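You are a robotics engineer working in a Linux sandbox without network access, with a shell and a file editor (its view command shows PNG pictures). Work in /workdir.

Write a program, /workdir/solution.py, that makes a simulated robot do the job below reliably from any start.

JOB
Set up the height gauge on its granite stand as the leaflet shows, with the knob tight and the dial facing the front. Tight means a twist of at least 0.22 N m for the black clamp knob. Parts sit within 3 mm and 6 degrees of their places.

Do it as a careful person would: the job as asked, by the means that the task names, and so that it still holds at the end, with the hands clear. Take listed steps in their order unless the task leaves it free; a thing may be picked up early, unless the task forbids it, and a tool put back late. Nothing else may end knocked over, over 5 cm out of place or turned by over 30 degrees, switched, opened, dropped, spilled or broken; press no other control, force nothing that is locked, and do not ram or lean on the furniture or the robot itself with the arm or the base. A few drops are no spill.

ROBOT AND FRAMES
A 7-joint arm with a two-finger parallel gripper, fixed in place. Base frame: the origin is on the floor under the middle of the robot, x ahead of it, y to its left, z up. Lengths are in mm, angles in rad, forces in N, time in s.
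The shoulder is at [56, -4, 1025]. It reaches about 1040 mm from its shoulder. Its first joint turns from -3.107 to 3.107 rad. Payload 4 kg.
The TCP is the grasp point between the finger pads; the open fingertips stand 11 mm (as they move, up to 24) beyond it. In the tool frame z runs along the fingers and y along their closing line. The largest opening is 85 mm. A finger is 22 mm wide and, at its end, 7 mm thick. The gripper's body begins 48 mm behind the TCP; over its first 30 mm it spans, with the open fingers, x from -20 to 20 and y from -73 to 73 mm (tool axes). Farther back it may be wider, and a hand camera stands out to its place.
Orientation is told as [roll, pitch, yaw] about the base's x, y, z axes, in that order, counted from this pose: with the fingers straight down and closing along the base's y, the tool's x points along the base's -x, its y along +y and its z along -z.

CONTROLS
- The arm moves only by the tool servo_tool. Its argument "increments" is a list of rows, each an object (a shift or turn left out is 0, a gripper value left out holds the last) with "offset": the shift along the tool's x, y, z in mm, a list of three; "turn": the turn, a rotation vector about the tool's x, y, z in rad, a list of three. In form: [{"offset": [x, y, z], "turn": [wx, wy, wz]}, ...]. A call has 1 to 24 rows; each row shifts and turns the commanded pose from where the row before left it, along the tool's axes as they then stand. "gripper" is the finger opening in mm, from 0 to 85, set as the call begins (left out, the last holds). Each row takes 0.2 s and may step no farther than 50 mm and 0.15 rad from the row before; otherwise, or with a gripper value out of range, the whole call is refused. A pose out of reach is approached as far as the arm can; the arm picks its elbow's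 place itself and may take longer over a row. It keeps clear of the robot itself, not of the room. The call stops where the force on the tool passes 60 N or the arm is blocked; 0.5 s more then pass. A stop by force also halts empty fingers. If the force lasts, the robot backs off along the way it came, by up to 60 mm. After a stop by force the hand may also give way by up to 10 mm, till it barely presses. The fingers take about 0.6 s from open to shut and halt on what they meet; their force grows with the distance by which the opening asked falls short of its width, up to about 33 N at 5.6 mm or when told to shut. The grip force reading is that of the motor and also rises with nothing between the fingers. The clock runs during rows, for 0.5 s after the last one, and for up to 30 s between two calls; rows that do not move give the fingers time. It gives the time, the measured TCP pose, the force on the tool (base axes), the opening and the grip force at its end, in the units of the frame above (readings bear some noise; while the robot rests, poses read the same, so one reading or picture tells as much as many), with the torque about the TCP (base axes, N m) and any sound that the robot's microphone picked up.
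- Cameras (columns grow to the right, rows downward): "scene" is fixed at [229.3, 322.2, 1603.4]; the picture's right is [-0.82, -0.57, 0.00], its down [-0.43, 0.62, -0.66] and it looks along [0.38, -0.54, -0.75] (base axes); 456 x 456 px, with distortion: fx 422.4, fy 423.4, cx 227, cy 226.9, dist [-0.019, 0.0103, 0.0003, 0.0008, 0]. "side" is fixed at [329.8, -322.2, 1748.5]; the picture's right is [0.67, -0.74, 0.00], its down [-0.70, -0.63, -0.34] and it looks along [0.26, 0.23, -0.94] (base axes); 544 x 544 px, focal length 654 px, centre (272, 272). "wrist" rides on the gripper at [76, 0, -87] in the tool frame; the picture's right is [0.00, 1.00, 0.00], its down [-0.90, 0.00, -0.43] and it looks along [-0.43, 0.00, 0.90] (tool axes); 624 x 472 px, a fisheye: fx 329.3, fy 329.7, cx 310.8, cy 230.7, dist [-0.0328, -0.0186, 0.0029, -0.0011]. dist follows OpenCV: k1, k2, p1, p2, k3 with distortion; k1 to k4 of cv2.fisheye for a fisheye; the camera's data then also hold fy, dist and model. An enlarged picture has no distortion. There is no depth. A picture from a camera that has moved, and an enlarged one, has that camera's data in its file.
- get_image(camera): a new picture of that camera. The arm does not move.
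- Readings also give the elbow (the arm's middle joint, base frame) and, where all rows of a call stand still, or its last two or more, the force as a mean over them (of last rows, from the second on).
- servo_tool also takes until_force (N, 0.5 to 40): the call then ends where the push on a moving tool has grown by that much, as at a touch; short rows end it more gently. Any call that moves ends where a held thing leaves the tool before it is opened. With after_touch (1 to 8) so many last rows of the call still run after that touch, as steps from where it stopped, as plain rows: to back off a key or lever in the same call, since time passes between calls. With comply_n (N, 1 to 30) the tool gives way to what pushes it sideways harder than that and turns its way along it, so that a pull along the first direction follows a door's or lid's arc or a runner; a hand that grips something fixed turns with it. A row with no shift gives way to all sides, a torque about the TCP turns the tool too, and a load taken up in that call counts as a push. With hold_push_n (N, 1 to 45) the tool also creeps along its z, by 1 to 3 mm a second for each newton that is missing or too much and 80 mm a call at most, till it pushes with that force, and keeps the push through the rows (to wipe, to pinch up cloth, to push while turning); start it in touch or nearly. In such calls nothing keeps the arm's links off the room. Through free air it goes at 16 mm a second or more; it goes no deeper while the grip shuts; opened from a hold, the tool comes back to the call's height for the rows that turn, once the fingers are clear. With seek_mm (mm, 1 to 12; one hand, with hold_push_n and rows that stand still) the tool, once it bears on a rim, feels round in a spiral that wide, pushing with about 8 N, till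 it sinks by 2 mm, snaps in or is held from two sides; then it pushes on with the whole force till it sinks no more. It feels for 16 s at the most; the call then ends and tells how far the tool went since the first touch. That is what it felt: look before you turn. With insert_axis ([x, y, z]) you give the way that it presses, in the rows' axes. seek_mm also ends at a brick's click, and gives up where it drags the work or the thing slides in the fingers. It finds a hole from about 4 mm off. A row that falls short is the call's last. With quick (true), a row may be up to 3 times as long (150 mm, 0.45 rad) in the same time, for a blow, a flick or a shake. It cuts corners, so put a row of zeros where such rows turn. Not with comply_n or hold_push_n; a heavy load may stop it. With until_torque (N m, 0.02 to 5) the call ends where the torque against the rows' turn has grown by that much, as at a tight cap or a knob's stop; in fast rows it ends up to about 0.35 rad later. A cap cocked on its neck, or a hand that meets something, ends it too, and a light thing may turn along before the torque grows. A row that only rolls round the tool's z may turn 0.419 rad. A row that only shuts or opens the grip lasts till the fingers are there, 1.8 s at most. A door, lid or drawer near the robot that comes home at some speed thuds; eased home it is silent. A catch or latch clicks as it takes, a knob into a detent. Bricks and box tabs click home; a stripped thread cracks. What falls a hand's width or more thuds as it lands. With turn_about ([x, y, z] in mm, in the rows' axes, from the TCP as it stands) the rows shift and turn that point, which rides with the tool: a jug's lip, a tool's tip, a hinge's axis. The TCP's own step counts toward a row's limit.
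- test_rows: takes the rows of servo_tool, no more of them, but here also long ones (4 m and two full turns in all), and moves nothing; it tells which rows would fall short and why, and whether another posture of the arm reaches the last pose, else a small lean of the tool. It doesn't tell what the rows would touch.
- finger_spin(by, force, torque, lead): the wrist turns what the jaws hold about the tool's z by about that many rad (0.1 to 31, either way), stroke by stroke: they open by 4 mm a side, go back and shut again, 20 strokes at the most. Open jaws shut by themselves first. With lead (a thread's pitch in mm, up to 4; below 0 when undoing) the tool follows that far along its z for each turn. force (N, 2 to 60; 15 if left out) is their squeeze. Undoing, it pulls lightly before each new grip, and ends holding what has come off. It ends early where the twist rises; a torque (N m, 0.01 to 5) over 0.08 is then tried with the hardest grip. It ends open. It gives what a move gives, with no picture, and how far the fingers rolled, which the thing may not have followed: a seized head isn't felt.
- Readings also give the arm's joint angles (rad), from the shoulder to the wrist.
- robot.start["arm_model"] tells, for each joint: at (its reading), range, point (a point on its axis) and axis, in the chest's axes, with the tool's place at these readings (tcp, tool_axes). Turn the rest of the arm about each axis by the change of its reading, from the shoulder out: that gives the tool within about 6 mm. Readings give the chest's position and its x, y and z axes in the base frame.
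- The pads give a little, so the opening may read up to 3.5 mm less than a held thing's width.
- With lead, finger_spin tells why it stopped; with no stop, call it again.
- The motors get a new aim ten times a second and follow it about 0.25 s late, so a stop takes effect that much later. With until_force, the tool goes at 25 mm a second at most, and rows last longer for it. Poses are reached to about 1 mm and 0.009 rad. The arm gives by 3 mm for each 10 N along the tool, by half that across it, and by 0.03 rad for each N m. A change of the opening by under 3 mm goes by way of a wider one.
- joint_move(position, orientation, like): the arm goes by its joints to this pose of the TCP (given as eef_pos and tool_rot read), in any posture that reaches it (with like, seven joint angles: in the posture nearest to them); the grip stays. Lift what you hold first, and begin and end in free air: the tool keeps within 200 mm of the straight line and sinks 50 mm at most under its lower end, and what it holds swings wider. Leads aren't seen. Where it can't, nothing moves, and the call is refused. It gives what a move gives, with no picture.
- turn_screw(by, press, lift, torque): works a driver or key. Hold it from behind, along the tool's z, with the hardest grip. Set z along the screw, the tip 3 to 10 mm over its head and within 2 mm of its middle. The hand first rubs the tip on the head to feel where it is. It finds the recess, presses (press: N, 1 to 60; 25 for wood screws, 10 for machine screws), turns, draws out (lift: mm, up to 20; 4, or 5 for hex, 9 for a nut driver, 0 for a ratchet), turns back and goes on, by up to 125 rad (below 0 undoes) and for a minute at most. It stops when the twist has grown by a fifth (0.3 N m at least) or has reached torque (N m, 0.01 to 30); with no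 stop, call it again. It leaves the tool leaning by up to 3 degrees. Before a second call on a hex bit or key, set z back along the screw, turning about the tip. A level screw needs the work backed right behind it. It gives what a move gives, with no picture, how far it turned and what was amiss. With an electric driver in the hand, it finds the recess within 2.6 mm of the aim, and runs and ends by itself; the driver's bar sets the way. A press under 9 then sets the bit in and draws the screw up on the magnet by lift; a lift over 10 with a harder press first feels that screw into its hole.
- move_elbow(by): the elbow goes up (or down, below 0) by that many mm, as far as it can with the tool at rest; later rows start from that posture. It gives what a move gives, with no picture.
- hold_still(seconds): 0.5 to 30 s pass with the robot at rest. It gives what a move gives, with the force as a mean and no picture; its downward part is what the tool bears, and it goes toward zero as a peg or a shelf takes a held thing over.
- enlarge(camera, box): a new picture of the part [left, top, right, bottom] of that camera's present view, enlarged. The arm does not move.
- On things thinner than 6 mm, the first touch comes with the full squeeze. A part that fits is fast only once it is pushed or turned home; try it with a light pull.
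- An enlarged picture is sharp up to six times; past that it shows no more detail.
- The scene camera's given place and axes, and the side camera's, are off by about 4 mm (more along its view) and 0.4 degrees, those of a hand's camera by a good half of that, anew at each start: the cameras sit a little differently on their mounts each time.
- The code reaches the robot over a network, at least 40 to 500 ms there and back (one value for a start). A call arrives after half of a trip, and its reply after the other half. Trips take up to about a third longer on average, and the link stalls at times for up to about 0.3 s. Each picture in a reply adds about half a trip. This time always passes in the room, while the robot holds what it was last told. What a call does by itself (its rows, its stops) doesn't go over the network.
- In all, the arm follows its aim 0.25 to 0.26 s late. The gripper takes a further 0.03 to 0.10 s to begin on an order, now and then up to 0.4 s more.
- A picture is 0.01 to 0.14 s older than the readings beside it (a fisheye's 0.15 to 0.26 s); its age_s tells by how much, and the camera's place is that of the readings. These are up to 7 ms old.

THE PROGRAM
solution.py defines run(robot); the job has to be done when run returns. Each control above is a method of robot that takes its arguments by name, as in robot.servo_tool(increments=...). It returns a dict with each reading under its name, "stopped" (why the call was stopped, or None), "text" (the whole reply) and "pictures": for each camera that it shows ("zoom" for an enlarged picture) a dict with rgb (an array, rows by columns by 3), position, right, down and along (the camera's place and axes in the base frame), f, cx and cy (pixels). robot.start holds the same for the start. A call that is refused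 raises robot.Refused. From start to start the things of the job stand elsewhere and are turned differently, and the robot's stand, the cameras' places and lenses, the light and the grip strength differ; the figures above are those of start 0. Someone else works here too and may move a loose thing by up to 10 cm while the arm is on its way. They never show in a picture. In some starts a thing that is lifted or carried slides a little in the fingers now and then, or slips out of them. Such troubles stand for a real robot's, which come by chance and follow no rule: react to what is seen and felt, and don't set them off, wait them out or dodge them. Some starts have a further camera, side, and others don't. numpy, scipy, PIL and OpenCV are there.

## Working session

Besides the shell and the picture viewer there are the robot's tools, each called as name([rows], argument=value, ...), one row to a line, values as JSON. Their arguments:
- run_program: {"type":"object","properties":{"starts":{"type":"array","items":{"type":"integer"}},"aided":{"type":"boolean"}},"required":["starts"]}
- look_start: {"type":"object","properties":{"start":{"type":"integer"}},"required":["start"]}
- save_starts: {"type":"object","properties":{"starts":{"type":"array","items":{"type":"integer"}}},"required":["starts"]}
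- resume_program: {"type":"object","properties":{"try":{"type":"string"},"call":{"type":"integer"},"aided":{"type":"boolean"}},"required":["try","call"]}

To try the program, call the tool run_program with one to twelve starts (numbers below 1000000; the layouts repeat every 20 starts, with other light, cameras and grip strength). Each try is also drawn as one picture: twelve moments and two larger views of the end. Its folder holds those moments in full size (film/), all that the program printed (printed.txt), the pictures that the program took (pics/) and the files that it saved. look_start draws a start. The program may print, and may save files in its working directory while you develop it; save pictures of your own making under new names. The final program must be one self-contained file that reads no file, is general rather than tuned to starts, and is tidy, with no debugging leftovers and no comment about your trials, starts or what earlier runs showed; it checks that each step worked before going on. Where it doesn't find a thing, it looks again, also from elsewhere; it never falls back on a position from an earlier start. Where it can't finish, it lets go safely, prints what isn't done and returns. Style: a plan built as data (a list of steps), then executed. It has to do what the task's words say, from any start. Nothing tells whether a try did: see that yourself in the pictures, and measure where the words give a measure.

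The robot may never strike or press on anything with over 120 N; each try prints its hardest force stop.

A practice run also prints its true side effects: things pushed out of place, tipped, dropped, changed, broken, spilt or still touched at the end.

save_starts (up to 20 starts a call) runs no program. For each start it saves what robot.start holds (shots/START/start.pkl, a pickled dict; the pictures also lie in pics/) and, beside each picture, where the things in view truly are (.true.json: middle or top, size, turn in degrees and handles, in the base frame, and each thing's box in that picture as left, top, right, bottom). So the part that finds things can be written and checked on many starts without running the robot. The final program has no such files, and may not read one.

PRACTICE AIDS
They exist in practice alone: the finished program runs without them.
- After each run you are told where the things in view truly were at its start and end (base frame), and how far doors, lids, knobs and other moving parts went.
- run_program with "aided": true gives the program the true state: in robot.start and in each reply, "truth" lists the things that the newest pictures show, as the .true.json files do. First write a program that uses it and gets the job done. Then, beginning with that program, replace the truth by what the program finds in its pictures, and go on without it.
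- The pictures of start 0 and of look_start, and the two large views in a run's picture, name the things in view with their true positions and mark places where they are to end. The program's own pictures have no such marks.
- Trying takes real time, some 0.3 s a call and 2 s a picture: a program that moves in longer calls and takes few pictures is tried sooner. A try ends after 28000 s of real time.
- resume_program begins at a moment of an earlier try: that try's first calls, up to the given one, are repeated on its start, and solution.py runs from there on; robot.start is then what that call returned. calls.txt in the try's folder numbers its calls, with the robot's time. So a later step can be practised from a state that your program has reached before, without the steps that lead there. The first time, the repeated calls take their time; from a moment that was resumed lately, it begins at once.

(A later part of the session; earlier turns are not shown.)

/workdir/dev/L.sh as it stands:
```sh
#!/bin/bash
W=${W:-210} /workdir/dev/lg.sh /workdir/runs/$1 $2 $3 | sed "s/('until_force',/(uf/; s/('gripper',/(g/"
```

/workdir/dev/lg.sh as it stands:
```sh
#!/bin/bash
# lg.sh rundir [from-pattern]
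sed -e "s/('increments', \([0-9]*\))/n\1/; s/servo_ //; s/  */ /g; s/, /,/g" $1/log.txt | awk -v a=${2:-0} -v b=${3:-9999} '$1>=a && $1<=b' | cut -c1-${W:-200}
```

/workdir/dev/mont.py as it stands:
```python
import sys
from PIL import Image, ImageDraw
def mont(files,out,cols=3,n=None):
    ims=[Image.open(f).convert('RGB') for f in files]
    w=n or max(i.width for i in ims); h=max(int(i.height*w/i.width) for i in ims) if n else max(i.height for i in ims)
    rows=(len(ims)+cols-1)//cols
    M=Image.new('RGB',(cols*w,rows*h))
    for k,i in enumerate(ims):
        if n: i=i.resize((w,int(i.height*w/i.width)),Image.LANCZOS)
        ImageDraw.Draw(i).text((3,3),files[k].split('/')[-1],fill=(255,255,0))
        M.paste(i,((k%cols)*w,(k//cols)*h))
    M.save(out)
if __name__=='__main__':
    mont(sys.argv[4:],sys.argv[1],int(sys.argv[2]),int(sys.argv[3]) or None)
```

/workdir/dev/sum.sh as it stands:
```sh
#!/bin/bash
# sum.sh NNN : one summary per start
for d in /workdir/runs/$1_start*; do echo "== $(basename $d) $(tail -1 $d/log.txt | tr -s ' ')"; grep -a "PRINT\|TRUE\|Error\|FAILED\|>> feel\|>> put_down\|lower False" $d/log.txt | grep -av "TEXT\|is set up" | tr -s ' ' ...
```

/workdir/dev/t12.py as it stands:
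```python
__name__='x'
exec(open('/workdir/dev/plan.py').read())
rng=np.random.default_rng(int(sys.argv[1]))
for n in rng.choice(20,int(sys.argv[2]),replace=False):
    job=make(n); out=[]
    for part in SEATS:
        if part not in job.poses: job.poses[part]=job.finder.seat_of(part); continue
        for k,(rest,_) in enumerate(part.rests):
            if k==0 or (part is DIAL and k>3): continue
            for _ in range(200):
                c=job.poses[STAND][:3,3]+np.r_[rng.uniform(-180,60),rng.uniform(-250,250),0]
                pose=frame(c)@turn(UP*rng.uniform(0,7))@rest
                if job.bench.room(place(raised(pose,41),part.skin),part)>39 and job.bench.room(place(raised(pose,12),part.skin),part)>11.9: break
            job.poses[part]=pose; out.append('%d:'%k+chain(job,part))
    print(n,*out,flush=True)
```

```bash
cd /workdir
dev/sum.sh 018 | head -40; grep -a "sleeve" runs/018_start40/log.txt | head -24 | tr -s ' ' | cut -c1-200
```

```text
== 018_start40 1019 2328.2 cpu 265.403893052
 52 100.2 PRINT put the anvil into the socket: the round anvil slipped out of the fingers
154 298.9 >> feel 4 10
278 565.5 PRINT put the sleeve over the column: the brass sleeve does not come to sit right
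466 973.3 PRINT put the sleeve over the column: the brass sleeve does not come to sit right
522 1095.5 << lower False cpu 0.0
533 1121.0 << lower False cpu 0.0
544 1145.2 >> feel 4 10
571 1211.7 << lower False cpu 0.0
615 1308.5 >> feel 4 10
676 1451.4 PRINT put the sleeve over the column: the brass sleeve does not come to sit right
705 1514.3 << lower False cpu 0.0
749 1612.7 << lower False cpu 0.0
776 1675.9 PRINT put the sleeve over the column: the brass sleeve slipped out of the fingers
837 1818.8 << lower False cpu 0.0
867 1884.2 PRINT put the sleeve over the column: the brass sleeve sticks
871 1889.7 FIT FAILED brass sleeve 0.20 n 23 [ 615.85 -110.83 866.53] yaw 120.7 tilt 1.2 | true [616.0, -110.0, 832.0] 20.0 0
909 1968.3 << lower False cpu 0.0
1010 2309.1 >> feel 4 10
1019 2328.2 TRUE anvil [1, 0, 0] t0 sleev [0, -1, 0] t0 arm [0, 0, 0] t0 y0 knob [0, 0, 0] t0 gauge [1, 0, 0] t0 y0
== 018_start52 1003 2429.9 cpu 339.362730416
 26 51.4 FIT FAILED granite stand 0.03 n 8 [ 500.05 -119.3 827.04] yaw 158.1 tilt 0.2 | true [543.0, -42.0, 831.0] 155.0 0
 26 51.4 PRINT measure the stand: the stand is not where it was
 74 136.0 >> feel 4 10
109 202.2 >> feel 4 10
117 219.3 FIT FAILED brass sleeve 0.20 n 19 [528.87 -73.44 832.48] yaw 154.5 tilt 2.3 | true [529.0, -74.0, 832.0] -39.0 0
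180 359.9 >> feel 4 10
271 567.0 PRINT put the sleeve over the column: the brass sleeve does not come to sit right
449 949.0 >> feel 4 10
454 967.6 PRINT put the sleeve over the column: the brass sleeve does not come to sit right
482 1023.9 >> feel 4 10
613 1296.2 >> feel 4 10
664 1572.7 PRINT put the dial gauge into the arm, facing the front: the dial gauge slipped out of the fingers
687 1636.7 PRINT put the dial gauge into the arm, facing the front: the dial gauge slipped out of the fingers
712 1706.2 PRINT put the dial gauge into the arm, facing the front: the fingers missed the dial gauge
736 1766.2 >> put_down
788 1887.3 >> feel 4 10
790 1906.1 >> feel 4 10
792 1925.0 >> feel 4 10
793 1934.4 << lower False cpu 0.1
 11 14.4 recognise brass sleeve 1 share 0.90 merit 4.52 [ 469.8 -176.98 794.5 ] yaw 6.9 tilt 0.3 | true [470.0, -178.0, 794.0] -98.0 0 cpu 0.3
 97 183.1 >> fit brass sleeve
 97 183.1 >> find brass sleeve
102 192.0 fit brass sleeve 0.92 n 150 [ 468.82 -177.41 793.77] yaw 6.9 tilt 0.1 | true [470.0, -178.0, 794.0] -98.0 0
102 192.0 >> plan_move brass sleeve
102 192.0 >> pick brass sleeve
102 192.0 >> grip brass sleeve
106 200.5 fit brass sleeve 0.98 n 214 [ 468.87 -177.47 793.68] yaw -2.8 tilt 0.1 | true [470.0, -178.0, 794.0] -98.0 0
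113 209.7 >> insert brass sleeve 0.0
118 219.4 >> lower brass sleeve 152
126 237.6 >> find brass sleeve
129 241.5 fit brass sleeve 0.98 n 122 [ 618.5 -114.54 832.02] yaw 102.8 tilt 4.4 | true [619.0, -110.0, 832.0] -78.0 0
129 241.5 >> plan_move brass sleeve
129 241.5 >> pick brass sleeve
129 241.5 >> grip brass sleeve
134 258.1 fit brass sleeve 0.95 n 147 [ 618.06 -109.65 831.36] yaw 98.3 tilt 0.3 | true [619.0, -110.0, 832.0] -78.0 0
142 274.4 >> insert brass sleeve 0.0
148 286.6 >> lower brass sleeve 152
160 318.3 >> find brass sleeve
163 322.3 fit brass sleeve 0.90 n 95 [ 615.2 -107.19 830.31] yaw 102.9 tilt 3.6 | true [618.0, -110.0, 832.0] 13.0 0
163 322.3 >> plan_move brass sleeve
163 322.3 >> pick brass sleeve
163 322.3 >> grip brass sleeve
168 338.0 fit brass sleeve 0.88 n 149 [ 616.83 -109.05 831.7 ] yaw -56.2 tilt 1.1 | true [618.0, -110.0, 832.0] 13.0 0
```

```bash
cd /workdir && python dev/mont.py pics/a.png 3 520 runs/018_start40/f129_sleeve_fit.jpg runs/018_start40/f163_sleeve_fit.jpg runs/018_start52/f117_sleeve_fit.jpg; grep -a "fit \|FAILED" runs/018_start40/log.txt | grep -av "sleeve\|stand\|>>" | tr -s ' ' | cut -c1-170;  grep -a "fit \|FAILED" runs/018_start52/log.txt | grep -av "sleeve\|stand\|>>" | tr -s ' ' | cut -c1-170 | head -14
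```

```text
 38 77.5 fit round anvil 0.89 n 203 [479.25 -69.31 751.66] yaw 7.2 tilt 0.0 | true [480.0, -69.0, 752.0] 65.0 0
 42 83.2 fit round anvil 0.92 n 220 [479.27 -69.02 751.58] yaw 168.2 tilt 0.0 | true [480.0, -69.0, 752.0] 65.0 0
 68 130.3 fit round anvil 0.88 n 209 [ 483.49 -112.33 751.56] yaw 62.0 tilt 0.0 | true [484.0, -113.0, 752.0] 75.0 0
 97 183.1 fit round anvil 0.90 n 215 [680.11 -95.31 779.13] yaw 102.7 tilt 0.3 | true [682.0, -95.0, 780.0] 30.0 0
880 1905.5 fit blue arm 0.99 n 199 [ 599.83 -365.97 751.68] yaw -96.1 tilt 0.0 | true [601.0, -366.0, 752.0] -96.0 0
885 1918.6 fit blue arm 0.99 n 173 [ 600.69 -366.23 751.65] yaw -96.0 tilt 0.0 | true [601.0, -366.0, 752.0] -96.0 0
928 1995.7 fit blue arm 0.96 n 188 [ 644.73 -103.65 896.48] yaw 102.0 tilt 2.4 | true [646.0, -104.0, 897.0] 102.0 2
932 2002.5 fit black knob 0.97 n 118 [ 531.65 -233.71 750.73] yaw 6.1 tilt 0.0 | true [533.0, -234.0, 751.0] -99.0 0
936 2007.3 fit black knob 0.99 n 131 [ 531.67 -233.71 750.71] yaw 143.6 tilt 0.0 | true [533.0, -234.0, 751.0] -99.0 0
964 2075.3 fit black knob 0.98 n 119 [ 614.34 -110.19 926.25] yaw 101.7 tilt 0.5 | true [615.0, -110.0, 927.0] -78.0 0
968 2080.2 fit black knob 0.93 n 124 [ 614.03 -110.16 926.24] yaw 0.0 tilt 0.0 | true [615.0, -110.0, 927.0] -78.0 0
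979 2257.6 fit black knob 0.98 n 120 [ 614.22 -110.39 920.47] yaw 0.0 tilt 0.6 | true [615.0, -110.0, 921.0] -114.0 0
983 2261.8 fit blue arm 0.95 n 131 [ 644.25 -103.65 897.68] yaw 101.5 tilt 0.1 | true [645.0, -104.0, 898.0] 102.0 0
986 2267.2 fit dial gauge 0.90 n 198 [ 715.89 -244.84 800.25] yaw 176.5 tilt 3.8 | true [717.0, -245.0, 801.0] 177.0 4
990 2273.8 fit dial gauge 0.80 n 180 [ 715.47 -245.22 800.86] yaw 176.6 tilt 4.7 | true [717.0, -245.0, 801.0] 177.0 4
1005 2299.2 fit blue arm 1.00 n 117 [ 644.29 -103.31 897.57] yaw 101.6 tilt 0.1 | true [645.0, -104.0, 898.0] 102.0 0
1018 2324.2 fit dial gauge 0.75 n 236 [678.31 -96.36 923.81] yaw 102.3 tilt 0.7 | true [679.0, -96.0, 923.0] 103.0 0
 50 96.9 fit round anvil 0.95 n 227 [357.09 -87.4 750.68] yaw 5.2 tilt 0.0 | true [357.0, -87.0, 752.0] -57.0 0
 54 102.1 fit round anvil 0.94 n 225 [357.15 -87.39 750.69] yaw 160.1 tilt 0.0 | true [357.0, -87.0, 752.0] -57.0 0
 84 156.1 fit round anvil 0.95 n 210 [556.95 -14.92 778.52] yaw 154.7 tilt 0.7 | true [557.0, -15.0, 780.0] -25.0 0
552 1190.5 fit blue arm 1.00 n 201 [ 643.15 -397.85 750.7 ] yaw -49.1 tilt 0.0 | true [643.0, -397.0, 752.0] -49.0 0
556 1198.0 fit blue arm 0.99 n 174 [ 643.05 -397.78 750.77] yaw -49.1 tilt 0.0 | true [643.0, -397.0, 752.0] -49.0 0
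590 1257.9 fit blue arm 0.98 n 196 [541.96 -46.39 895.48] yaw 154.6 tilt 3.0 | true [542.0, -46.0, 897.0] 155.0 2
593 1263.9 fit black knob 0.97 n 118 [ 395.6 -307.29 749.78] yaw -7.2 tilt 0.0 | true [396.0, -307.0, 751.0] -90.0 0
597 1268.6 fit black knob 0.97 n 128 [ 395.81 -307.42 749.74] yaw 129.7 tilt 0.0 | true [396.0, -307.0, 751.0] -90.0 0
623 1341.8 fit black knob 0.99 n 121 [528.14 -77.01 925.59] yaw 155.1 tilt 0.5 | true [528.0, -76.0, 927.0] -47.0 0
627 1346.5 fit black knob 0.92 n 123 [527.35 -76.75 925.54] yaw 0.0 tilt 0.0 | true [528.0, -76.0, 927.0] -47.0 0
638 1525.0 fit black knob 0.98 n 119 [528.14 -76.91 919.38] yaw 0.0 tilt 0.4 | true [528.0, -76.0, 921.0] -104.0 0
642 1529.3 fit blue arm 0.95 n 126 [542.41 -50.18 896.13] yaw 151.8 tilt 0.1 | true [542.0, -49.0, 898.0] 152.0 0
654 1556.6 fit dial gauge 0.71 n 208 [ 638.6 -196.18 748.04] yaw -173.9 tilt 90.0 | true [638.0, -195.0, 749.0] -174.0 90
683 1626.8 fit dial gauge 0.90 n 264 [ 629.34 -244.36 745.99] yaw 179.8 tilt 86.2 | true [629.0, -244.0, 749.0] 180.0 90
```

View /workdir/pics/a.png

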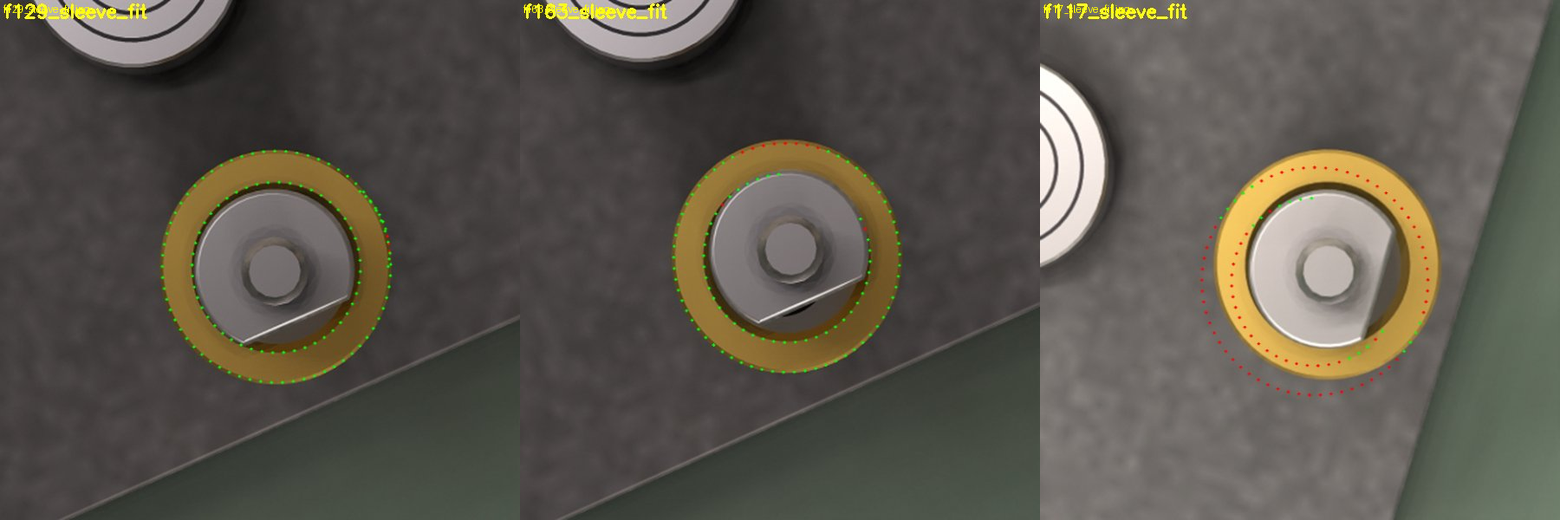

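```bash
cd /workdir && grep -a " load \|LOAD" runs/018_start40/log.txt | tr -s ' ' | cut -c1-190 | awk 'NR<9 || NR>44' | head -30; echo; W=190 dev/L.sh 018_start52 627 700
```

```text
 51 94.5 load 0.96 n 230 change [ 1.02 0.26 -0.01] [-0.03 0.51 0. ] [478.47 -68.72 759.78] yaw 168.4 tilt 0.1 | true [479.0, -69.0, 760.0] 65.0 0
 76 140.6 load 0.88 n 208 change [1.06 0.28 0.5 ] [0. 0.55 0. ] [ 482.35 -112.97 758.84] yaw 62.1 tilt 0.1 | true [483.0, -113.0, 759.0] 75.0 0
 81 155.8 load 0.97 n 229 change [-0.73 -0. 4.5 ] [ 0.01 -0.19 0. ] [681.3 -94.47 823.78] yaw 102.7 tilt 0.4 | true [682.0, -95.0, 825.0] 30.0 1
113 209.7 load 0.99 n 213 change [0.25 0.05 0.69] [ 0.24 0.52 -0. ] [ 468.08 -177.54 801. ] yaw -2.9 tilt 0.4 | true [469.0, -178.0, 802.0] -98.0 0
117 219.4 load 0.99 n 192 change [-0.01 0.12 0.47] [-0.01 0.13 -0. ] [ 615.73 -109.47 1012.56] yaw 102.8 tilt 0.3 | true [617.0, -109.0, 1014.0] -78.0 1
142 274.4 load 0.96 n 196 change [0.38 0.13 1.06] [ 0.12 0.28 -0. ] [ 617.06 -109.71 979.12] yaw 98.1 tilt 0.2 | true [618.0, -110.0, 980.0] -78.0 1
147 286.6 load 0.99 n 213 change [0.09 0.12 0.57] [-0.06 -0.04 0. ] [ 616.19 -110.39 1014.04] yaw 102.4 tilt 0.6 | true [617.0, -110.0, 1015.0] 6.0 1
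174 352.1 load 0.96 n 198 change [1.37 0.25 1.52] [-0.03 1.68 0. ] [ 617.52 -109.48 980.37] yaw -56.6 tilt 0.4 | true [618.0, -110.0, 981.0] 13.0 0
710 1527.0 load 0.98 n 193 change [0.95 0.09 0.13] [-0.09 1.67 -0. ] [ 616.81 -109.19 1013.93] yaw 102.5 tilt 1.2 | true [618.0, -109.0, 1015.0] -47.0 1
736 1582.7 load 0.96 n 202 change [ 0.2 -0.09 23.75] [0.23 0.07 0. ] [ 617.52 -109.21 957.04] yaw 109.4 tilt 0.3 | true [619.0, -110.0, 958.0] -55.0 1
742 1597.2 load 0.98 n 205 change [ 0.08 -0.02 -0.07] [ 0.13 -0.01 -0. ] [ 615.07 -108.63 1014.9 ] yaw 102.6 tilt 0.4 | true [616.0, -109.0, 1016.0] 13.0 1
753 1622.8 load 0.99 n 204 change [ 0.57 0.25 -0.01] [-0.14 0.56 0. ] [ 615.56 -110.12 1012.79] yaw 102.6 tilt 0.3 | true [617.0, -110.0, 1014.0] 13.0 0
794 1719.7 load 0.92 n 197 change [-0.36 -0.11 26.52] [ 0.22 1.2 -0. ] [ 616.24 -109.4 955.81] yaw 115.1 tilt 0.7 | true [617.0, -110.0, 957.0] 24.0 1
800 1733.9 load 0.99 n 217 change [ 0.04 -0.01 -0.13] [ 0.13 -0.13 -0. ] [ 615.77 -109.6 1012.56] yaw 102.5 tilt 0.6 | true [617.0, -110.0, 1014.0] 87.0 1
823 1788.6 load 0.93 n 188 change [0.22 0.24 1.04] [ 0. 0.72 -0. ] [ 616.79 -111.22 980.62] yaw -116.9 tilt 0.8 | true [618.0, -111.0, 982.0] 86.0 0
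828 1800.9 load 0.99 n 214 change [ 0.08 0.02 -0.08] [ 0.02 -0.07 -0. ] [ 616.7 -110.23 1012.72] yaw 102.4 tilt 0.5 | true [618.0, -110.0, 1014.0] 6.0 1
842 1831.5 load 0.99 n 203 change [0.69 0.07 0.06] [-0.1 1.31 0. ] [ 617.8 -109.73 1013.85] yaw 102.4 tilt 1.0 | true [619.0, -110.0, 1015.0] 20.0 1
897 1932.5 load 0.99 n 164 change [0.07 0.19 1.01] [0. 0.11 0.04] [ 601.05 -366.07 758.65] yaw -96.0 tilt 0.4 | true [601.0, -366.0, 760.0] -96.0 0
904 1958.9 load 0.94 n 156 change [-0.25 -0.05 0.32] [-0. -0.27 0. ] [ 647.98 -103.33 972.8 ] yaw 102.2 tilt 0.6 | true [650.0, -103.0, 974.0] 102.0 0
913 1974.6 load 0.99 n 173 change [0.84 0.14 1.6 ] [ 0. -3.86 0.05] [ 644.01 -102.59 969.72] yaw 102.1 tilt 4.4 | true [645.0, -102.0, 971.0] 102.0 4
946 2019.4 load 0.97 n 117 change [1.16 0.25 0.4 ] [0.01 0.31 0. ] [ 532.28 -233.57 757.47] yaw 143.5 tilt 0.2 | true [533.0, -234.0, 758.0] -98.0 0
950 2028.9 load 0.95 n 115 change [-0.17 0.06 0.4 ] [0.01 0.16 0. ] [ 613.09 -109. 970.81] yaw 101.7 tilt 0.1 | true [614.0, -109.0, 972.0] -95.0 1
998 2286.3 load 0.84 n 146 change [1.79 0.47 0.07] [0.02 1.1 0.06] [ 715.85 -245.23 845.53] yaw 176.4 tilt 3.5 | true [716.0, -245.0, 846.0] 177.0 4
1003 2299.2 load 0.85 n 149 change [-0.5 0.03 0.03] [-0. -1.48 0.04] [ 678.02 -95.47 1000.09] yaw 102.3 tilt 1.9 | true [678.0, -96.0, 1000.0] 103.0 1

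627 1346.5 fit black knob 0.92 n 123 [527.35 -76.75 925.54] yaw 0.0 tilt 0.0 | true [528.0,-76.0,927.0] -47.0 0
628 1348.2 . n3 p [526.7,-77.7,982.2] F [-0.5,0.2,-0.7] T [-0.01,-0.01,0.02] w 52.2 
628 1348.2 settled in 0 from [-0.62 -0.96 -0.32] to [-0.62 -0.96 -0.32] [-0.11 0.05 0.13] aim off [0.62 0.96 0.32]
629 1351.1 . n11 (uf6) p [527.1,-76.7,943.3] F [-0.1,0.4,0.3] T [-0.01,0.01,0.0] w 52.2 
629 1351.1 settled in 0 from [-0.24 0.05 0.78] to [-0.24 0.05 0.78] [-0.11 0.05 0.13] aim off [ 0.24 -0.05 -0.78]
630 1352.6 . n3 (g0.0) p [527.2,-76.2,943.5] F [-0.6,2.6,0.1] T [0.01,0.01,0.0] w 34.1 
631 1417.6 . finger ('by',31) ('force',25) ('torque',0.32) ('lead',1.25) p [528.0,-76.9,941.3] F [0.5,0.9,-0.5] T [0.0,0.02,0.0] w 50.7 
631 1417.6 TEXT {'fingers rolled': 16.057,'strokes': 6} 
632 1478.7 . finger ('by',31) ('force',25) ('torque',0.32) ('lead',1.25) p [527.6,-75.8,940.2] F [1.0,-0.2,-0.9] T [-0.03,-0.01,-0.01] w 50.7 
632 1478.7 TEXT {'fingers rolled': 12.566,'strokes': 5} 
633 1516.4 . finger ('by',31) ('force',25) ('torque',0.32) ('lead',1.25) p [527.9,-76.9,939.8] F [-0.2,-0.6,-0.6] T [0.04,0.01,0.02] w 50.7 STOP
633 1516.4 TEXT {'fingers rolled': 3.351,'strokes': 4} the twist at the wrist rose to the torque asked for
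633 1516.4 >> release
634 1517.9 . n3 (g68.7) p [527.9,-76.9,939.8] F [-0.2,-0.1,-0.1] T [-0.01,0.0,0.04] w 68.8 
635 1519.6 . n5 p [527.7,-77.6,995.1] F [-0.4,0.7,1.4] T [0.01,0.0,0.04] w 68.8 
635 1519.6 >> find black knob
636 1523.8 . n17 p [501.5,-72.2,1002.4] F [0.7,-0.1,-0.1] T [0.01,-0.01,-0.03] w 68.8 
638 1525.0 fit black knob 0.98 n 119 [528.14 -76.91 919.38] yaw 0.0 tilt 0.4 | true [528.0,-76.0,921.0] -104.0 0
638 1525.0 >> find granite stand
639 1528.1 . n9 p [513.8,-23.6,1089.0] F [0.5,0.4,-0.5] T [0.02,0.02,0.03] w 68.8 
641 1529.3 fit granite stand 0.93 n 85 [544.14 -45.94 829.09] yaw 152.1 tilt 0.1 | true [544.0,-45.0,831.0] 152.0 0
642 1529.3 fit blue arm 0.95 n 126 [542.41 -50.18 896.13] yaw 151.8 tilt 0.1 | true [542.0,-49.0,898.0] 152.0 0
642 1529.3 >> fit dial gauge
642 1529.3 >> find dial gauge
642 1529.3 >> examine dial gauge
643 1533.6 . n14 p [646.8,-173.7,931.5] F [-0.8,-0.4,0.0] T [0.0,-0.01,-0.02] w 68.8 
646 1540.1 . n21 p [594.3,-179.3,921.4] F [-0.2,0.9,0.5] T [-0.02,-0.02,0.0] w 68.8 
648 1541.3 recognise dial gauge 2 share 0.78 merit 4.28 [ 638.75 -195.75 748.65] yaw -174.4 tilt 91.7 | true [638.0,-195.0,749.0] -174.0 90 cpu 3.2
648 1541.3 >> plan_move dial gauge
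648 1541.3 << plan_move cost 20.63 w 56 pick [ 636.47 -173.61 762.57 -0.68 -0.07 1.67] [556.13 0.95 0.89 -2.21] to 0.0 [558.76 -19.72 921.31] yaw 152.1 tilt 0.1 cpu 0.9
648 1541.3 >> pick dial gauge
648 1541.3 >> grip dial gauge
649 1547.2 . n3 (g74.0) p [594.4,-179.4,920.5] F [-0.1,-0.1,-0.1] T [-0.04,-0.02,0.01] w 74.1 
650 1549.7 . n4 p [594.3,-178.7,946.0] F [-0.7,0.7,-0.2] T [0.03,0.02,0.02] w 74.1 
651 1553.0 . n12 p [632.2,-138.9,945.2] F [-1.2,-0.5,-0.3] T [0.0,-0.02,-0.03] w 74.1 
652 1555.5 . n9 p [632.3,-138.9,805.6] F [0.2,0.5,0.0] T [-0.01,0.01,-0.02] w 74.1 
654 1556.6 fit dial gauge 0.71 n 208 [ 638.6 -196.18 748.04] yaw -173.9 tilt 90.0 | true [638.0,-195.0,749.0] -174.0 90
655 1558.4 . n3 p [632.2,-150.4,795.4] F [0.1,0.1,-0.3] T [0.02,-0.02,0.01] w 74.1 
656 1559.3 . n1 p [633.4,-149.7,794.5] F [0.3,-0.5,-0.5] T [0.0,0.0,0.01] w 73.6 
656 1559.3 settled in 1 from [-1.52 -0.15 1.05] to [-0.32 0.55 0.15] [-0.11 0.18 0.06] aim off [ 1.27 -0.46 -0.8 ]
657 1562.2 . n11 (uf6) p [636.8,-173.8,762.4] F [0.2,-0.3,0.1] T [0.03,-0.01,-0.01] w 74.0 
658 1563.0 . n1 p [636.9,-173.8,762.5] F [-0.7,0.3,0.4] T [-0.03,-0.04,-0.01] w 74.0 
659 1563.9 . n1 p [635.8,-174.1,762.5] F [-0.8,0.1,0.4] T [0.0,0.02,0.0] w 74.0 
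659 1563.9 settled in 2 from [ 0.5 0.66 -0.22] to [-0.5 0.36 -0.12] [-0.11 0.18 0.06] aim off [ 0.89 -0.93 -0.37]
660 1565.6 . n3 (g0.0) p [635.9,-173.9,762.8] F [0.3,-0.4,-0.1] T [0.02,-0.01,-0.02] w 55.9 
660 1565.6 >> lift
661 1566.7 . n2 (uf15) p [635.9,-173.7,771.8] F [0.9,-0.2,-1.7] T [-0.01,0.0,0.01] w 55.9 
663 1567.9 load 0.77 n 198 change [ 0.16 -0.15 0.02] [-0. 1.36 0. ] [ 638.36 -196.03 757.03] yaw -173.9 tilt 91.5 | true [638.0,-195.0,758.0] -174.0 90
663 1567.9 >> insert dial gauge 0.0
663 1567.9 >> hover
664 1572.7 . n11 p [636.3,-174.2,876.5] F [0.0,0.4,-0.6] T [0.06,-0.01,0.0] w 0.0 STOP
664 1572.7 TEXT {} stopped in row 11: the held thing left the tool; the commanded pose is now the measured on
664 1572.7 !! hover Trouble('the dial gauge slipped out of the fingers')
664 1572.7 PRINT put the dial gauge into the arm,facing the front: the dial gauge slipped out of the fingers
664 1572.7 >> recover
664 1572.7 >> release
665 1574.2 . n3 (g18.0) p [636.3,-174.2,876.4] F [0.4,-0.1,0.6] T [-0.01,0.01,-0.02] w 17.7 
666 1575.9 . n5 p [631.8,-140.8,921.2] F [-0.1,-0.9,0.4] T [0.01,0.01,-0.01] w 17.7 
667 1577.8 . n6 p [633.0,-140.9,998.7] F [-0.8,-0.1,0.4] T [-0.03,-0.01,0.02] w 17.7 
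667 1577.8 >> fit dial gauge
667 1577.8 >> find dial gauge
667 1577.8 >> search dial gauge
668 1579.7 . n6 p [632.7,-141.0,1070.9] F [-0.9,0.4,-0.6] T [0.04,0.0,0.0] w 17.7 
668 1579.7 >> has_dropped_in dial gauge
669 1584.0 . n18 p [609.1,-187.1,1088.5] F [0.0,-0.5,-1.0] T [0.02,0.0,-0.01] w 17.7 
672 1585.2 recognise gauge holder 1 share 0.97 merit 3.98 [ 594.89 -290.26 759.84] yaw -80.6 tilt 0.9 | true [595.0,-289.0,764.0] -80.0 0 cpu 0.3
672 1585.2 >> examine dial gauge
673 1594.5 . n10 p [627.0,-241.5,931.6] F [0.1,0.1,0.5] T [-0.01,-0.03,0.01] w 17.7 
676 1601.0 . n21 p [589.9,-201.8,923.9] F [-0.3,0.8,0.0] T [0.01,0.01,0.02] w 17.7 
678 1602.1 recognise dial gauge 2 share 0.74 merit 4.42 [ 629.86 -244.56 747.92] yaw 179.6 tilt 90.0 | true [629.0,-244.0,749.0] 180.0 90 cpu 12.3
678 1602.1 >> plan_move dial gauge
678 1602.1 << plan_move cost 23.75 w 56 pick [ 629.84 -227.75 762.77 -0.39 -0.01 1.56] [578.86 0.54 0.82 -1.76] to 0.0 [558.76 -19.72 921.31] yaw 152.1 tilt 0.1 cpu 0.1
678 1602.1 >> pick dial gauge
678 1602.1 >> grip dial gauge
679 1616.6 . n3 (g74.0) p [590.6,-201.9,924.0] F [-0.3,-0.1,0.6] T [-0.01,-0.02,0.0] w 74.4 
680 1621.2 . n19 p [610.6,-204.4,867.0] F [0.4,-0.2,-0.5] T [-0.01,0.0,-0.02] w 74.4 
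681 1625.6 . n19 p [629.2,-206.4,813.1] F [0.2,-0.5,0.0] T [0.02,-0.02,0.03] w 74.4 
683 1626.8 fit dial gauge 0.90 n 264 [ 629.34 -244.36 745.99] yaw 179.8 tilt 86.2 | true [629.0,-244.0,749.0] 180.0 90
684 1628.8 . n4 p [629.7,-215.0,798.7] F [0.4,0.1,-0.1] T [0.01,0.0,0.0] w 74.4 
684 1628.8 settled in 0 from [ 0.22 0.76 -1.11] to [ 0.22 0.76 -1.11] [ 0.3 -0.03 0.12] aim off [-0.22 -0.76 1.11]
685 1631.5 . n10 (uf6) p [630.0,-228.7,761.4] F [0.3,0.9,-0.4] T [0.02,-0.03,0.03] w 74.4 
685 1631.5 settled in 0 from [ 0.59 -0.12 -0.52] to [ 0.59 -0.12 -0.52] [ 0.3 -0.03 0.12] aim off [-0.59 0.12 0.52]
686 1633.1 . n3 (g0.0) p [629.8,-228.4,762.5] F [-0.2,-0.7,-0.5] T [-0.01,-0.02,0.02] w 55.9 
686 1633.1 >> lift
687 1636.7 . n14 (uf15) p [629.6,-227.9,810.8] F [-0.3,1.6,-0.4] T [-0.02,-0.01,0.02] w 0.3 STOP
687 1636.7 TEXT {} stopped in row 14: the held thing left the tool; the commanded pose is now the measured on
687 1636.7 !! lift Trouble('the dial gauge slipped out of the fingers')
687 1636.7 PRINT put the dial gauge into the arm,facing the front: the dial gauge slipped out of the fingers
687 1636.7 >> recover
687 1636.7 >> release
688 1638.2 . n3 (g18.3) p [629.7,-227.8,811.1] F [-0.2,0.7,0.2] T [-0.01,-0.02,0.01] w 18.0 
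689 1639.9 . n5 p [629.9,-210.0,863.8] F [-0.2,0.0,-0.6] T [-0.02,0.03,-0.03] w 18.0 
690 1642.4 . n9 p [629.8,-209.7,1000.1] F [0.4,-0.7,0.7] T [0.0,-0.01,0.04] w 18.0 
690 1642.4 >> fit dial gauge
690 1642.4 >> find dial gauge
690 1642.4 >> search dial gauge
691 1644.3 . n6 p [628.7,-210.7,1069.0] F [0.0,-0.9,-0.2] T [-0.01,0.01,0.0] w 18.0 
691 1644.3 >> has_dropped_in dial gauge
692 1648.5 . n17 p [602.1,-231.2,1089.8] F [-1.0,0.1,0.6] T [-0.02,0.01,-0.04] w 18.0 
695 1649.6 recognise gauge holder 1 share 0.93 merit 3.44 [ 594.36 -292.02 760.6 ] yaw -80.9 tilt 0.1 | true [594.0,-292.0,764.0] -81.0 0 cpu 0.3
695 1649.6 >> examine dial gauge
696 1659.1 . n10 p [653.1,-222.8,932.8] F [0.3,0.3,-1.1] T [-0.03,0.01,-0.02] w 18.0 
699 1665.6 . n21 p [615.0,-186.2,923.3] F [-0.3,-0.3,-0.3] T [0.09,0.06,0.04] w 18.0 
```

```bash
cd /workdir && grep -a "calibrate" runs/018_start*/log.txt | tr -s ' ' | cut -c1-220; W=175 dev/L.sh 018_start52 700 1003 | grep -av " \. \|settled\|>> pick\|>> grip\|>> lift\|>> release\|>> find\|>> hover\|>> plan" | head -70
```

```text
runs/018_start40/log.txt: 20 39.4 >> calibrate
runs/018_start40/log.txt: 35 70.2 << calibrate mount [-0.65 0.24 -1.96] [-0.03 -0.08 0.3 ] bench 739.84 [ 651.78 -102.03 830.84] yaw 102.7 tilt 0.0 | true [653.0, -102.0, 831.0] 103.0 0 cpu 1.8
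runs/018_start52/log.txt: 20 38.9 >> calibrate
runs/018_start52/log.txt: 26 51.4 !! calibrate Trouble('the stand is not where it was')
runs/018_start52/log.txt: 27 53.1 >> calibrate
runs/018_start52/log.txt: 47 90.6 << calibrate mount [-1.36 0.11 -3.04] [ 0.13 -0.14 0.11] bench 738.86 [543.81 -42.52 829.86] yaw 154.4 tilt 0.1 | true [543.0, -42.0, 831.0] 155.0 0 cpu 3.2
701 1666.8 recognise dial gauge 2 share 0.70 merit 3.78 [ 657.2 -229.91 748.08] yaw -75.4 tilt 90.7 | true [637.0,-253.0,749.0] 174.0 90 cpu 6.6
701 1666.8 << plan_move cost 24.39 w 56 pick [ 647.84 -232.55 760.79 0.02 -0.01 0.25] [633.45 0.02 1.02 -2.49] to None [ 414. -216. 748.06] yaw 30.0 tilt 90.0 cpu 6.3
707 1698.2 fit dial gauge 0.68 n 192 [ 656.45 -228.42 747.91] yaw -70.4 tilt 90.0 | true [637.0,-253.0,749.0] 174.0 90
712 1706.2 !! grip Trouble('the fingers missed the dial gauge')
712 1706.2 PRINT put the dial gauge into the arm,facing the front: the fingers missed the dial gauge
712 1706.2 >> recover
715 1712.3 >> fit dial gauge
715 1712.3 >> examine dial gauge
722 1728.4 recognise dial gauge 2 share 0.80 merit 4.48 [ 637.1 -255.25 748.62] yaw 171.7 tilt 90.0 | true [637.0,-255.0,749.0] 172.0 90 cpu 3.6
722 1728.4 << plan_move cost 28.26 w 56 pick [ 640.54 -230.87 762.44 0.13 -0.03 1.43] [634.32 0.15 1.05 -1.2 ] to None [ 414. -216. 748.06] yaw 0.0 tilt 90.0 cpu 6.4
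728 1753.7 fit dial gauge 0.88 n 215 [ 636.98 -254.99 747.94] yaw 171.7 tilt 90.0 | true [637.0,-255.0,749.0] 172.0 90
736 1766.2 load 0.85 n 240 change [-0.49 -0.14 0.64] [-0.01 0.16 0.03] [ 637.31 -255.51 800.58] yaw 171.6 tilt 90.4 | true [637.0,-255.0,802.0] 172.0 90
736 1766.2 >> put_down
744 1791.5 load 0.86 n 242 change [-0.13 -0. 0.25] [-0.01 -0.17 0.03] [ 413.92 -216.4 784.22] yaw -0.0 tilt 90.0 | true [414.0,-216.0,785.0] 0.0 90
745 1793.9 >> let_go
748 1799.9 >> examine dial gauge
755 1815.1 recognise dial gauge 2 share 0.74 merit 4.56 [ 414.78 -216.67 747.77] yaw -0.0 tilt 89.8 | true [414.0,-216.0,749.0] 0.0 90 cpu 5.2
755 1815.1 << plan_move cost 18.91 w 56 pick [ 414.69 -245.46 759.6 1.04 -0. 4.72] [632.64 0.52 1.7 2.74] to 0.0 [558.76 -19.72 921.31] yaw 152.1 tilt 0.1 cpu 0.2
761 1836.2 fit dial gauge 0.82 n 253 [ 414.75 -215.4 748.09] yaw 0.1 tilt 90.0 | true [414.0,-216.0,749.0] 0.0 90
769 1846.4 load 0.71 n 212 change [ 0.54 -0.14 0.6 ] [-0.01 -0.39 0.01] [ 415.53 -215.03 756.78] yaw -0.1 tilt 89.9 | true [415.0,-215.0,758.0] -1.0 90
769 1846.4 >> insert dial gauge 0.0
776 1874.1 load 0.61 n 176 change [5.54 0.11 8.52] [-0.01 6.91 -0. ] [557.6 -19.67 986.47] yaw 152.1 tilt 7.1 | true [558.0,-19.0,986.0] 150.0 4
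777 1874.1 fit granite stand 1.00 n 49 [544.36 -44.53 829.11] yaw 151.8 tilt 0.1 | true [544.0,-45.0,831.0] 152.0 0
778 1874.1 fit blue arm 0.98 n 94 [542.51 -48.85 896.31] yaw 151.7 tilt 0.0 | true [542.0,-49.0,898.0] 152.0 0
781 1878.9 load 0.69 n 197 change [ 0.35 0.08 -0.43] [-0.02 1.29 0.01] [ 559.35 -19.34 1000.42] yaw 151.7 tilt 1.7 | true [561.0,-18.0,1000.0] 149.0 5
782 1878.9 fit granite stand 0.97 n 36 [544.14 -44.15 829.16] yaw 151.7 tilt 0.1 | true [544.0,-45.0,831.0] 152.0 0
783 1878.9 fit blue arm 0.99 n 88 [542.55 -48.6 896.46] yaw 151.7 tilt 0.0 | true [542.0,-49.0,898.0] 152.0 0
783 1878.9 >> lower dial gauge 48
788 1887.3 >> feel 4 10
789 1904.6 TEXT {'the tool went since the first touch': [0.7,-0.7,0.5]} 
790 1906.1 >> feel 4 10
791 1923.4 TEXT {'the tool went since the first touch': [-0.5,-0.7,1.1]} 
792 1925.0 >> feel 4 10
793 1934.4 TEXT {'the tool went since the first touch': [-4.2,0.0,-29.1]} stopped in row 2: it sank and bears again,or is held from two sides; the commanded pose i
793 1934.4 << lower False cpu 0.1
797 1939.8 load 0.68 n 184 change [ 0.76 -0.19 1.36] [0.01 2.12 0.01] [558.87 -18.24 997.27] yaw 151.7 tilt 2.2 | true [560.0,-17.0,997.0] 152.0 4
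798 1939.8 fit granite stand 0.94 n 32 [544.31 -44.16 829.21] yaw 152.1 tilt 0.1 | true [544.0,-45.0,831.0] 152.0 0
799 1939.8 fit blue arm 1.00 n 86 [542.34 -48.92 896.58] yaw 151.8 tilt 0.0 | true [542.0,-49.0,898.0] 152.0 0
799 1939.8 >> lower dial gauge 48
804 1948.3 >> feel 4 10
805 1965.5 TEXT {'the tool went since the first touch': [3.6,-1.2,-0.8]} 
806 1967.3 >> feel 4 10
807 1973.8 TEXT {'the tool went since the first touch': [1.0,3.7,-14.3]} stopped in row 2: it sank and bears again,or is held from two sides; the commanded pose i
808 1975.7 >> feel 4 10
809 1987.1 TEXT {'the tool went since the first touch': [0.6,6.1,-24.4]} stopped in row 2: it sank and bears again,or is held from two sides; the commanded pose i
809 1987.1 << lower False cpu 0.1
814 1994.6 load 0.61 n 170 change [-2.14 -0.08 2.28] [-0.01 -3.61 0.01] [559.76 -15.72 998.86] yaw 152.2 tilt 3.8 | true [562.0,-14.0,999.0] 153.0 10
815 1994.6 fit granite stand 0.97 n 31 [543.78 -44.29 829.23] yaw 151.7 tilt 0.1 | true [544.0,-45.0,831.0] 152.0 0
816 1994.6 fit blue arm 0.99 n 82 [542.34 -48.79 896.64] yaw 151.8 tilt 0.1 | true [542.0,-49.0,898.0] 152.0 0
816 1994.6 >> lower dial gauge 48
826 2007.6 >> feel 4 10
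827 2018.6 TEXT {'the tool went since the first touch': [2.8,3.2,-15.5]} stopped in row 2: it sank and bears again,or is held from two sides; the commanded pose i
828 2020.3 >> feel 4 10
829 2025.4 TEXT {'the tool went since the first touch': [2.3,4.0,-25.6]} stopped in row 2: it sank and bears again,or is held from two sides; the commanded pose i
829 2025.4 << lower True cpu 0.0
833 2029.7 fit granite stand 1.00 n 44 [544.45 -44. 829.28] yaw 152.2 tilt 0.1 | true [544.0,-45.0,831.0] 152.0 0
833 2029.7 >> examine dial gauge
840 2045.2 recognise dial gauge 2 share 0.71 merit 3.03 [541.07 -16.17 918.69] yaw -146.0 tilt 89.3 | true [564.0,-18.0,919.0] 134.0 90 cpu 18.4
840 2045.2 << plan_move cost 18.43 w 56 pick [551.96 -31.82 942.58 0.42 0.3 2.16] [628.61 0.32 1.64 -0.67] to 0.5235987755982988 [558.83 -17.83 921.51] yaw -177.8 tilt 0.1 cpu
845 2082.5 fit dial gauge 0.73 n 230 [542.15 -14.5 918.56] yaw -153.0 tilt 90.0 | true [564.0,-18.0,919.0] 134.0 90
854 2094.1 load 0.62 n 196 change [-0.66 -0.17 2.45] [0. 2.56 0. ] [540.51 -14.03 926.72] yaw -152.9 tilt 87.7 | true [562.0,-18.0,928.0] 135.0 88
854 2094.1 >> insert dial gauge 0.5235987755982988
859 2107.0 load 0.65 n 205 change [-0.39 -0.18 3.18] [-0. 1.62 0.01] [559.51 -21.11 997.41] yaw -177.7 tilt 1.9 | true [577.0,-16.0,1013.0] 176.0 72
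860 2107.0 fit granite stand 0.79 n 37 [545.12 -44.8 829.33] yaw 151.7 tilt 0.1 | true [544.0,-45.0,831.0] 152.0 0
861 2107.0 fit blue arm 0.76 n 71 [542.19 -50.92 896.74] yaw 151.8 tilt 0.0 | true [542.0,-49.0,898.0] 152.0 0
861 2107.0 >> lower dial gauge 48
871 2122.3 << lower False cpu 0.0
875 2128.7 load 0.67 n 211 change [-0.14 -0.09 0.15] [-0.01 -0.12 0. ] [557.6 -21.32 999.2 ] yaw -178.7 tilt 0.1 | true [575.0,-17.0,1015.0] 170.0 72
876 2128.7 fit granite stand 0.76 n 38 [543.91 -46.74 829.32] yaw 152.1 tilt 0.1 | true [544.0,-45.0,831.0] 152.0 0
877 2128.7 fit blue arm 0.78 n 69 [542.04 -50.82 896.73] yaw 151.8 tilt 0.0 | true [542.0,-49.0,898.0] 152.0 0
```

```bash
cd /workdir/runs/018_start52 && python ../../dev/mont.py ../../pics/a.png 4 420 f663_gauge_load.jpg f769_gauge_load.jpg f781_gauge_load.jpg f814_gauge_load.jpg f654_gauge_fit.jpg f707_gauge_fit.jpg f728_gauge_fit.jpg f845_gauge_fit.jpg
```

```text
(no output)
```

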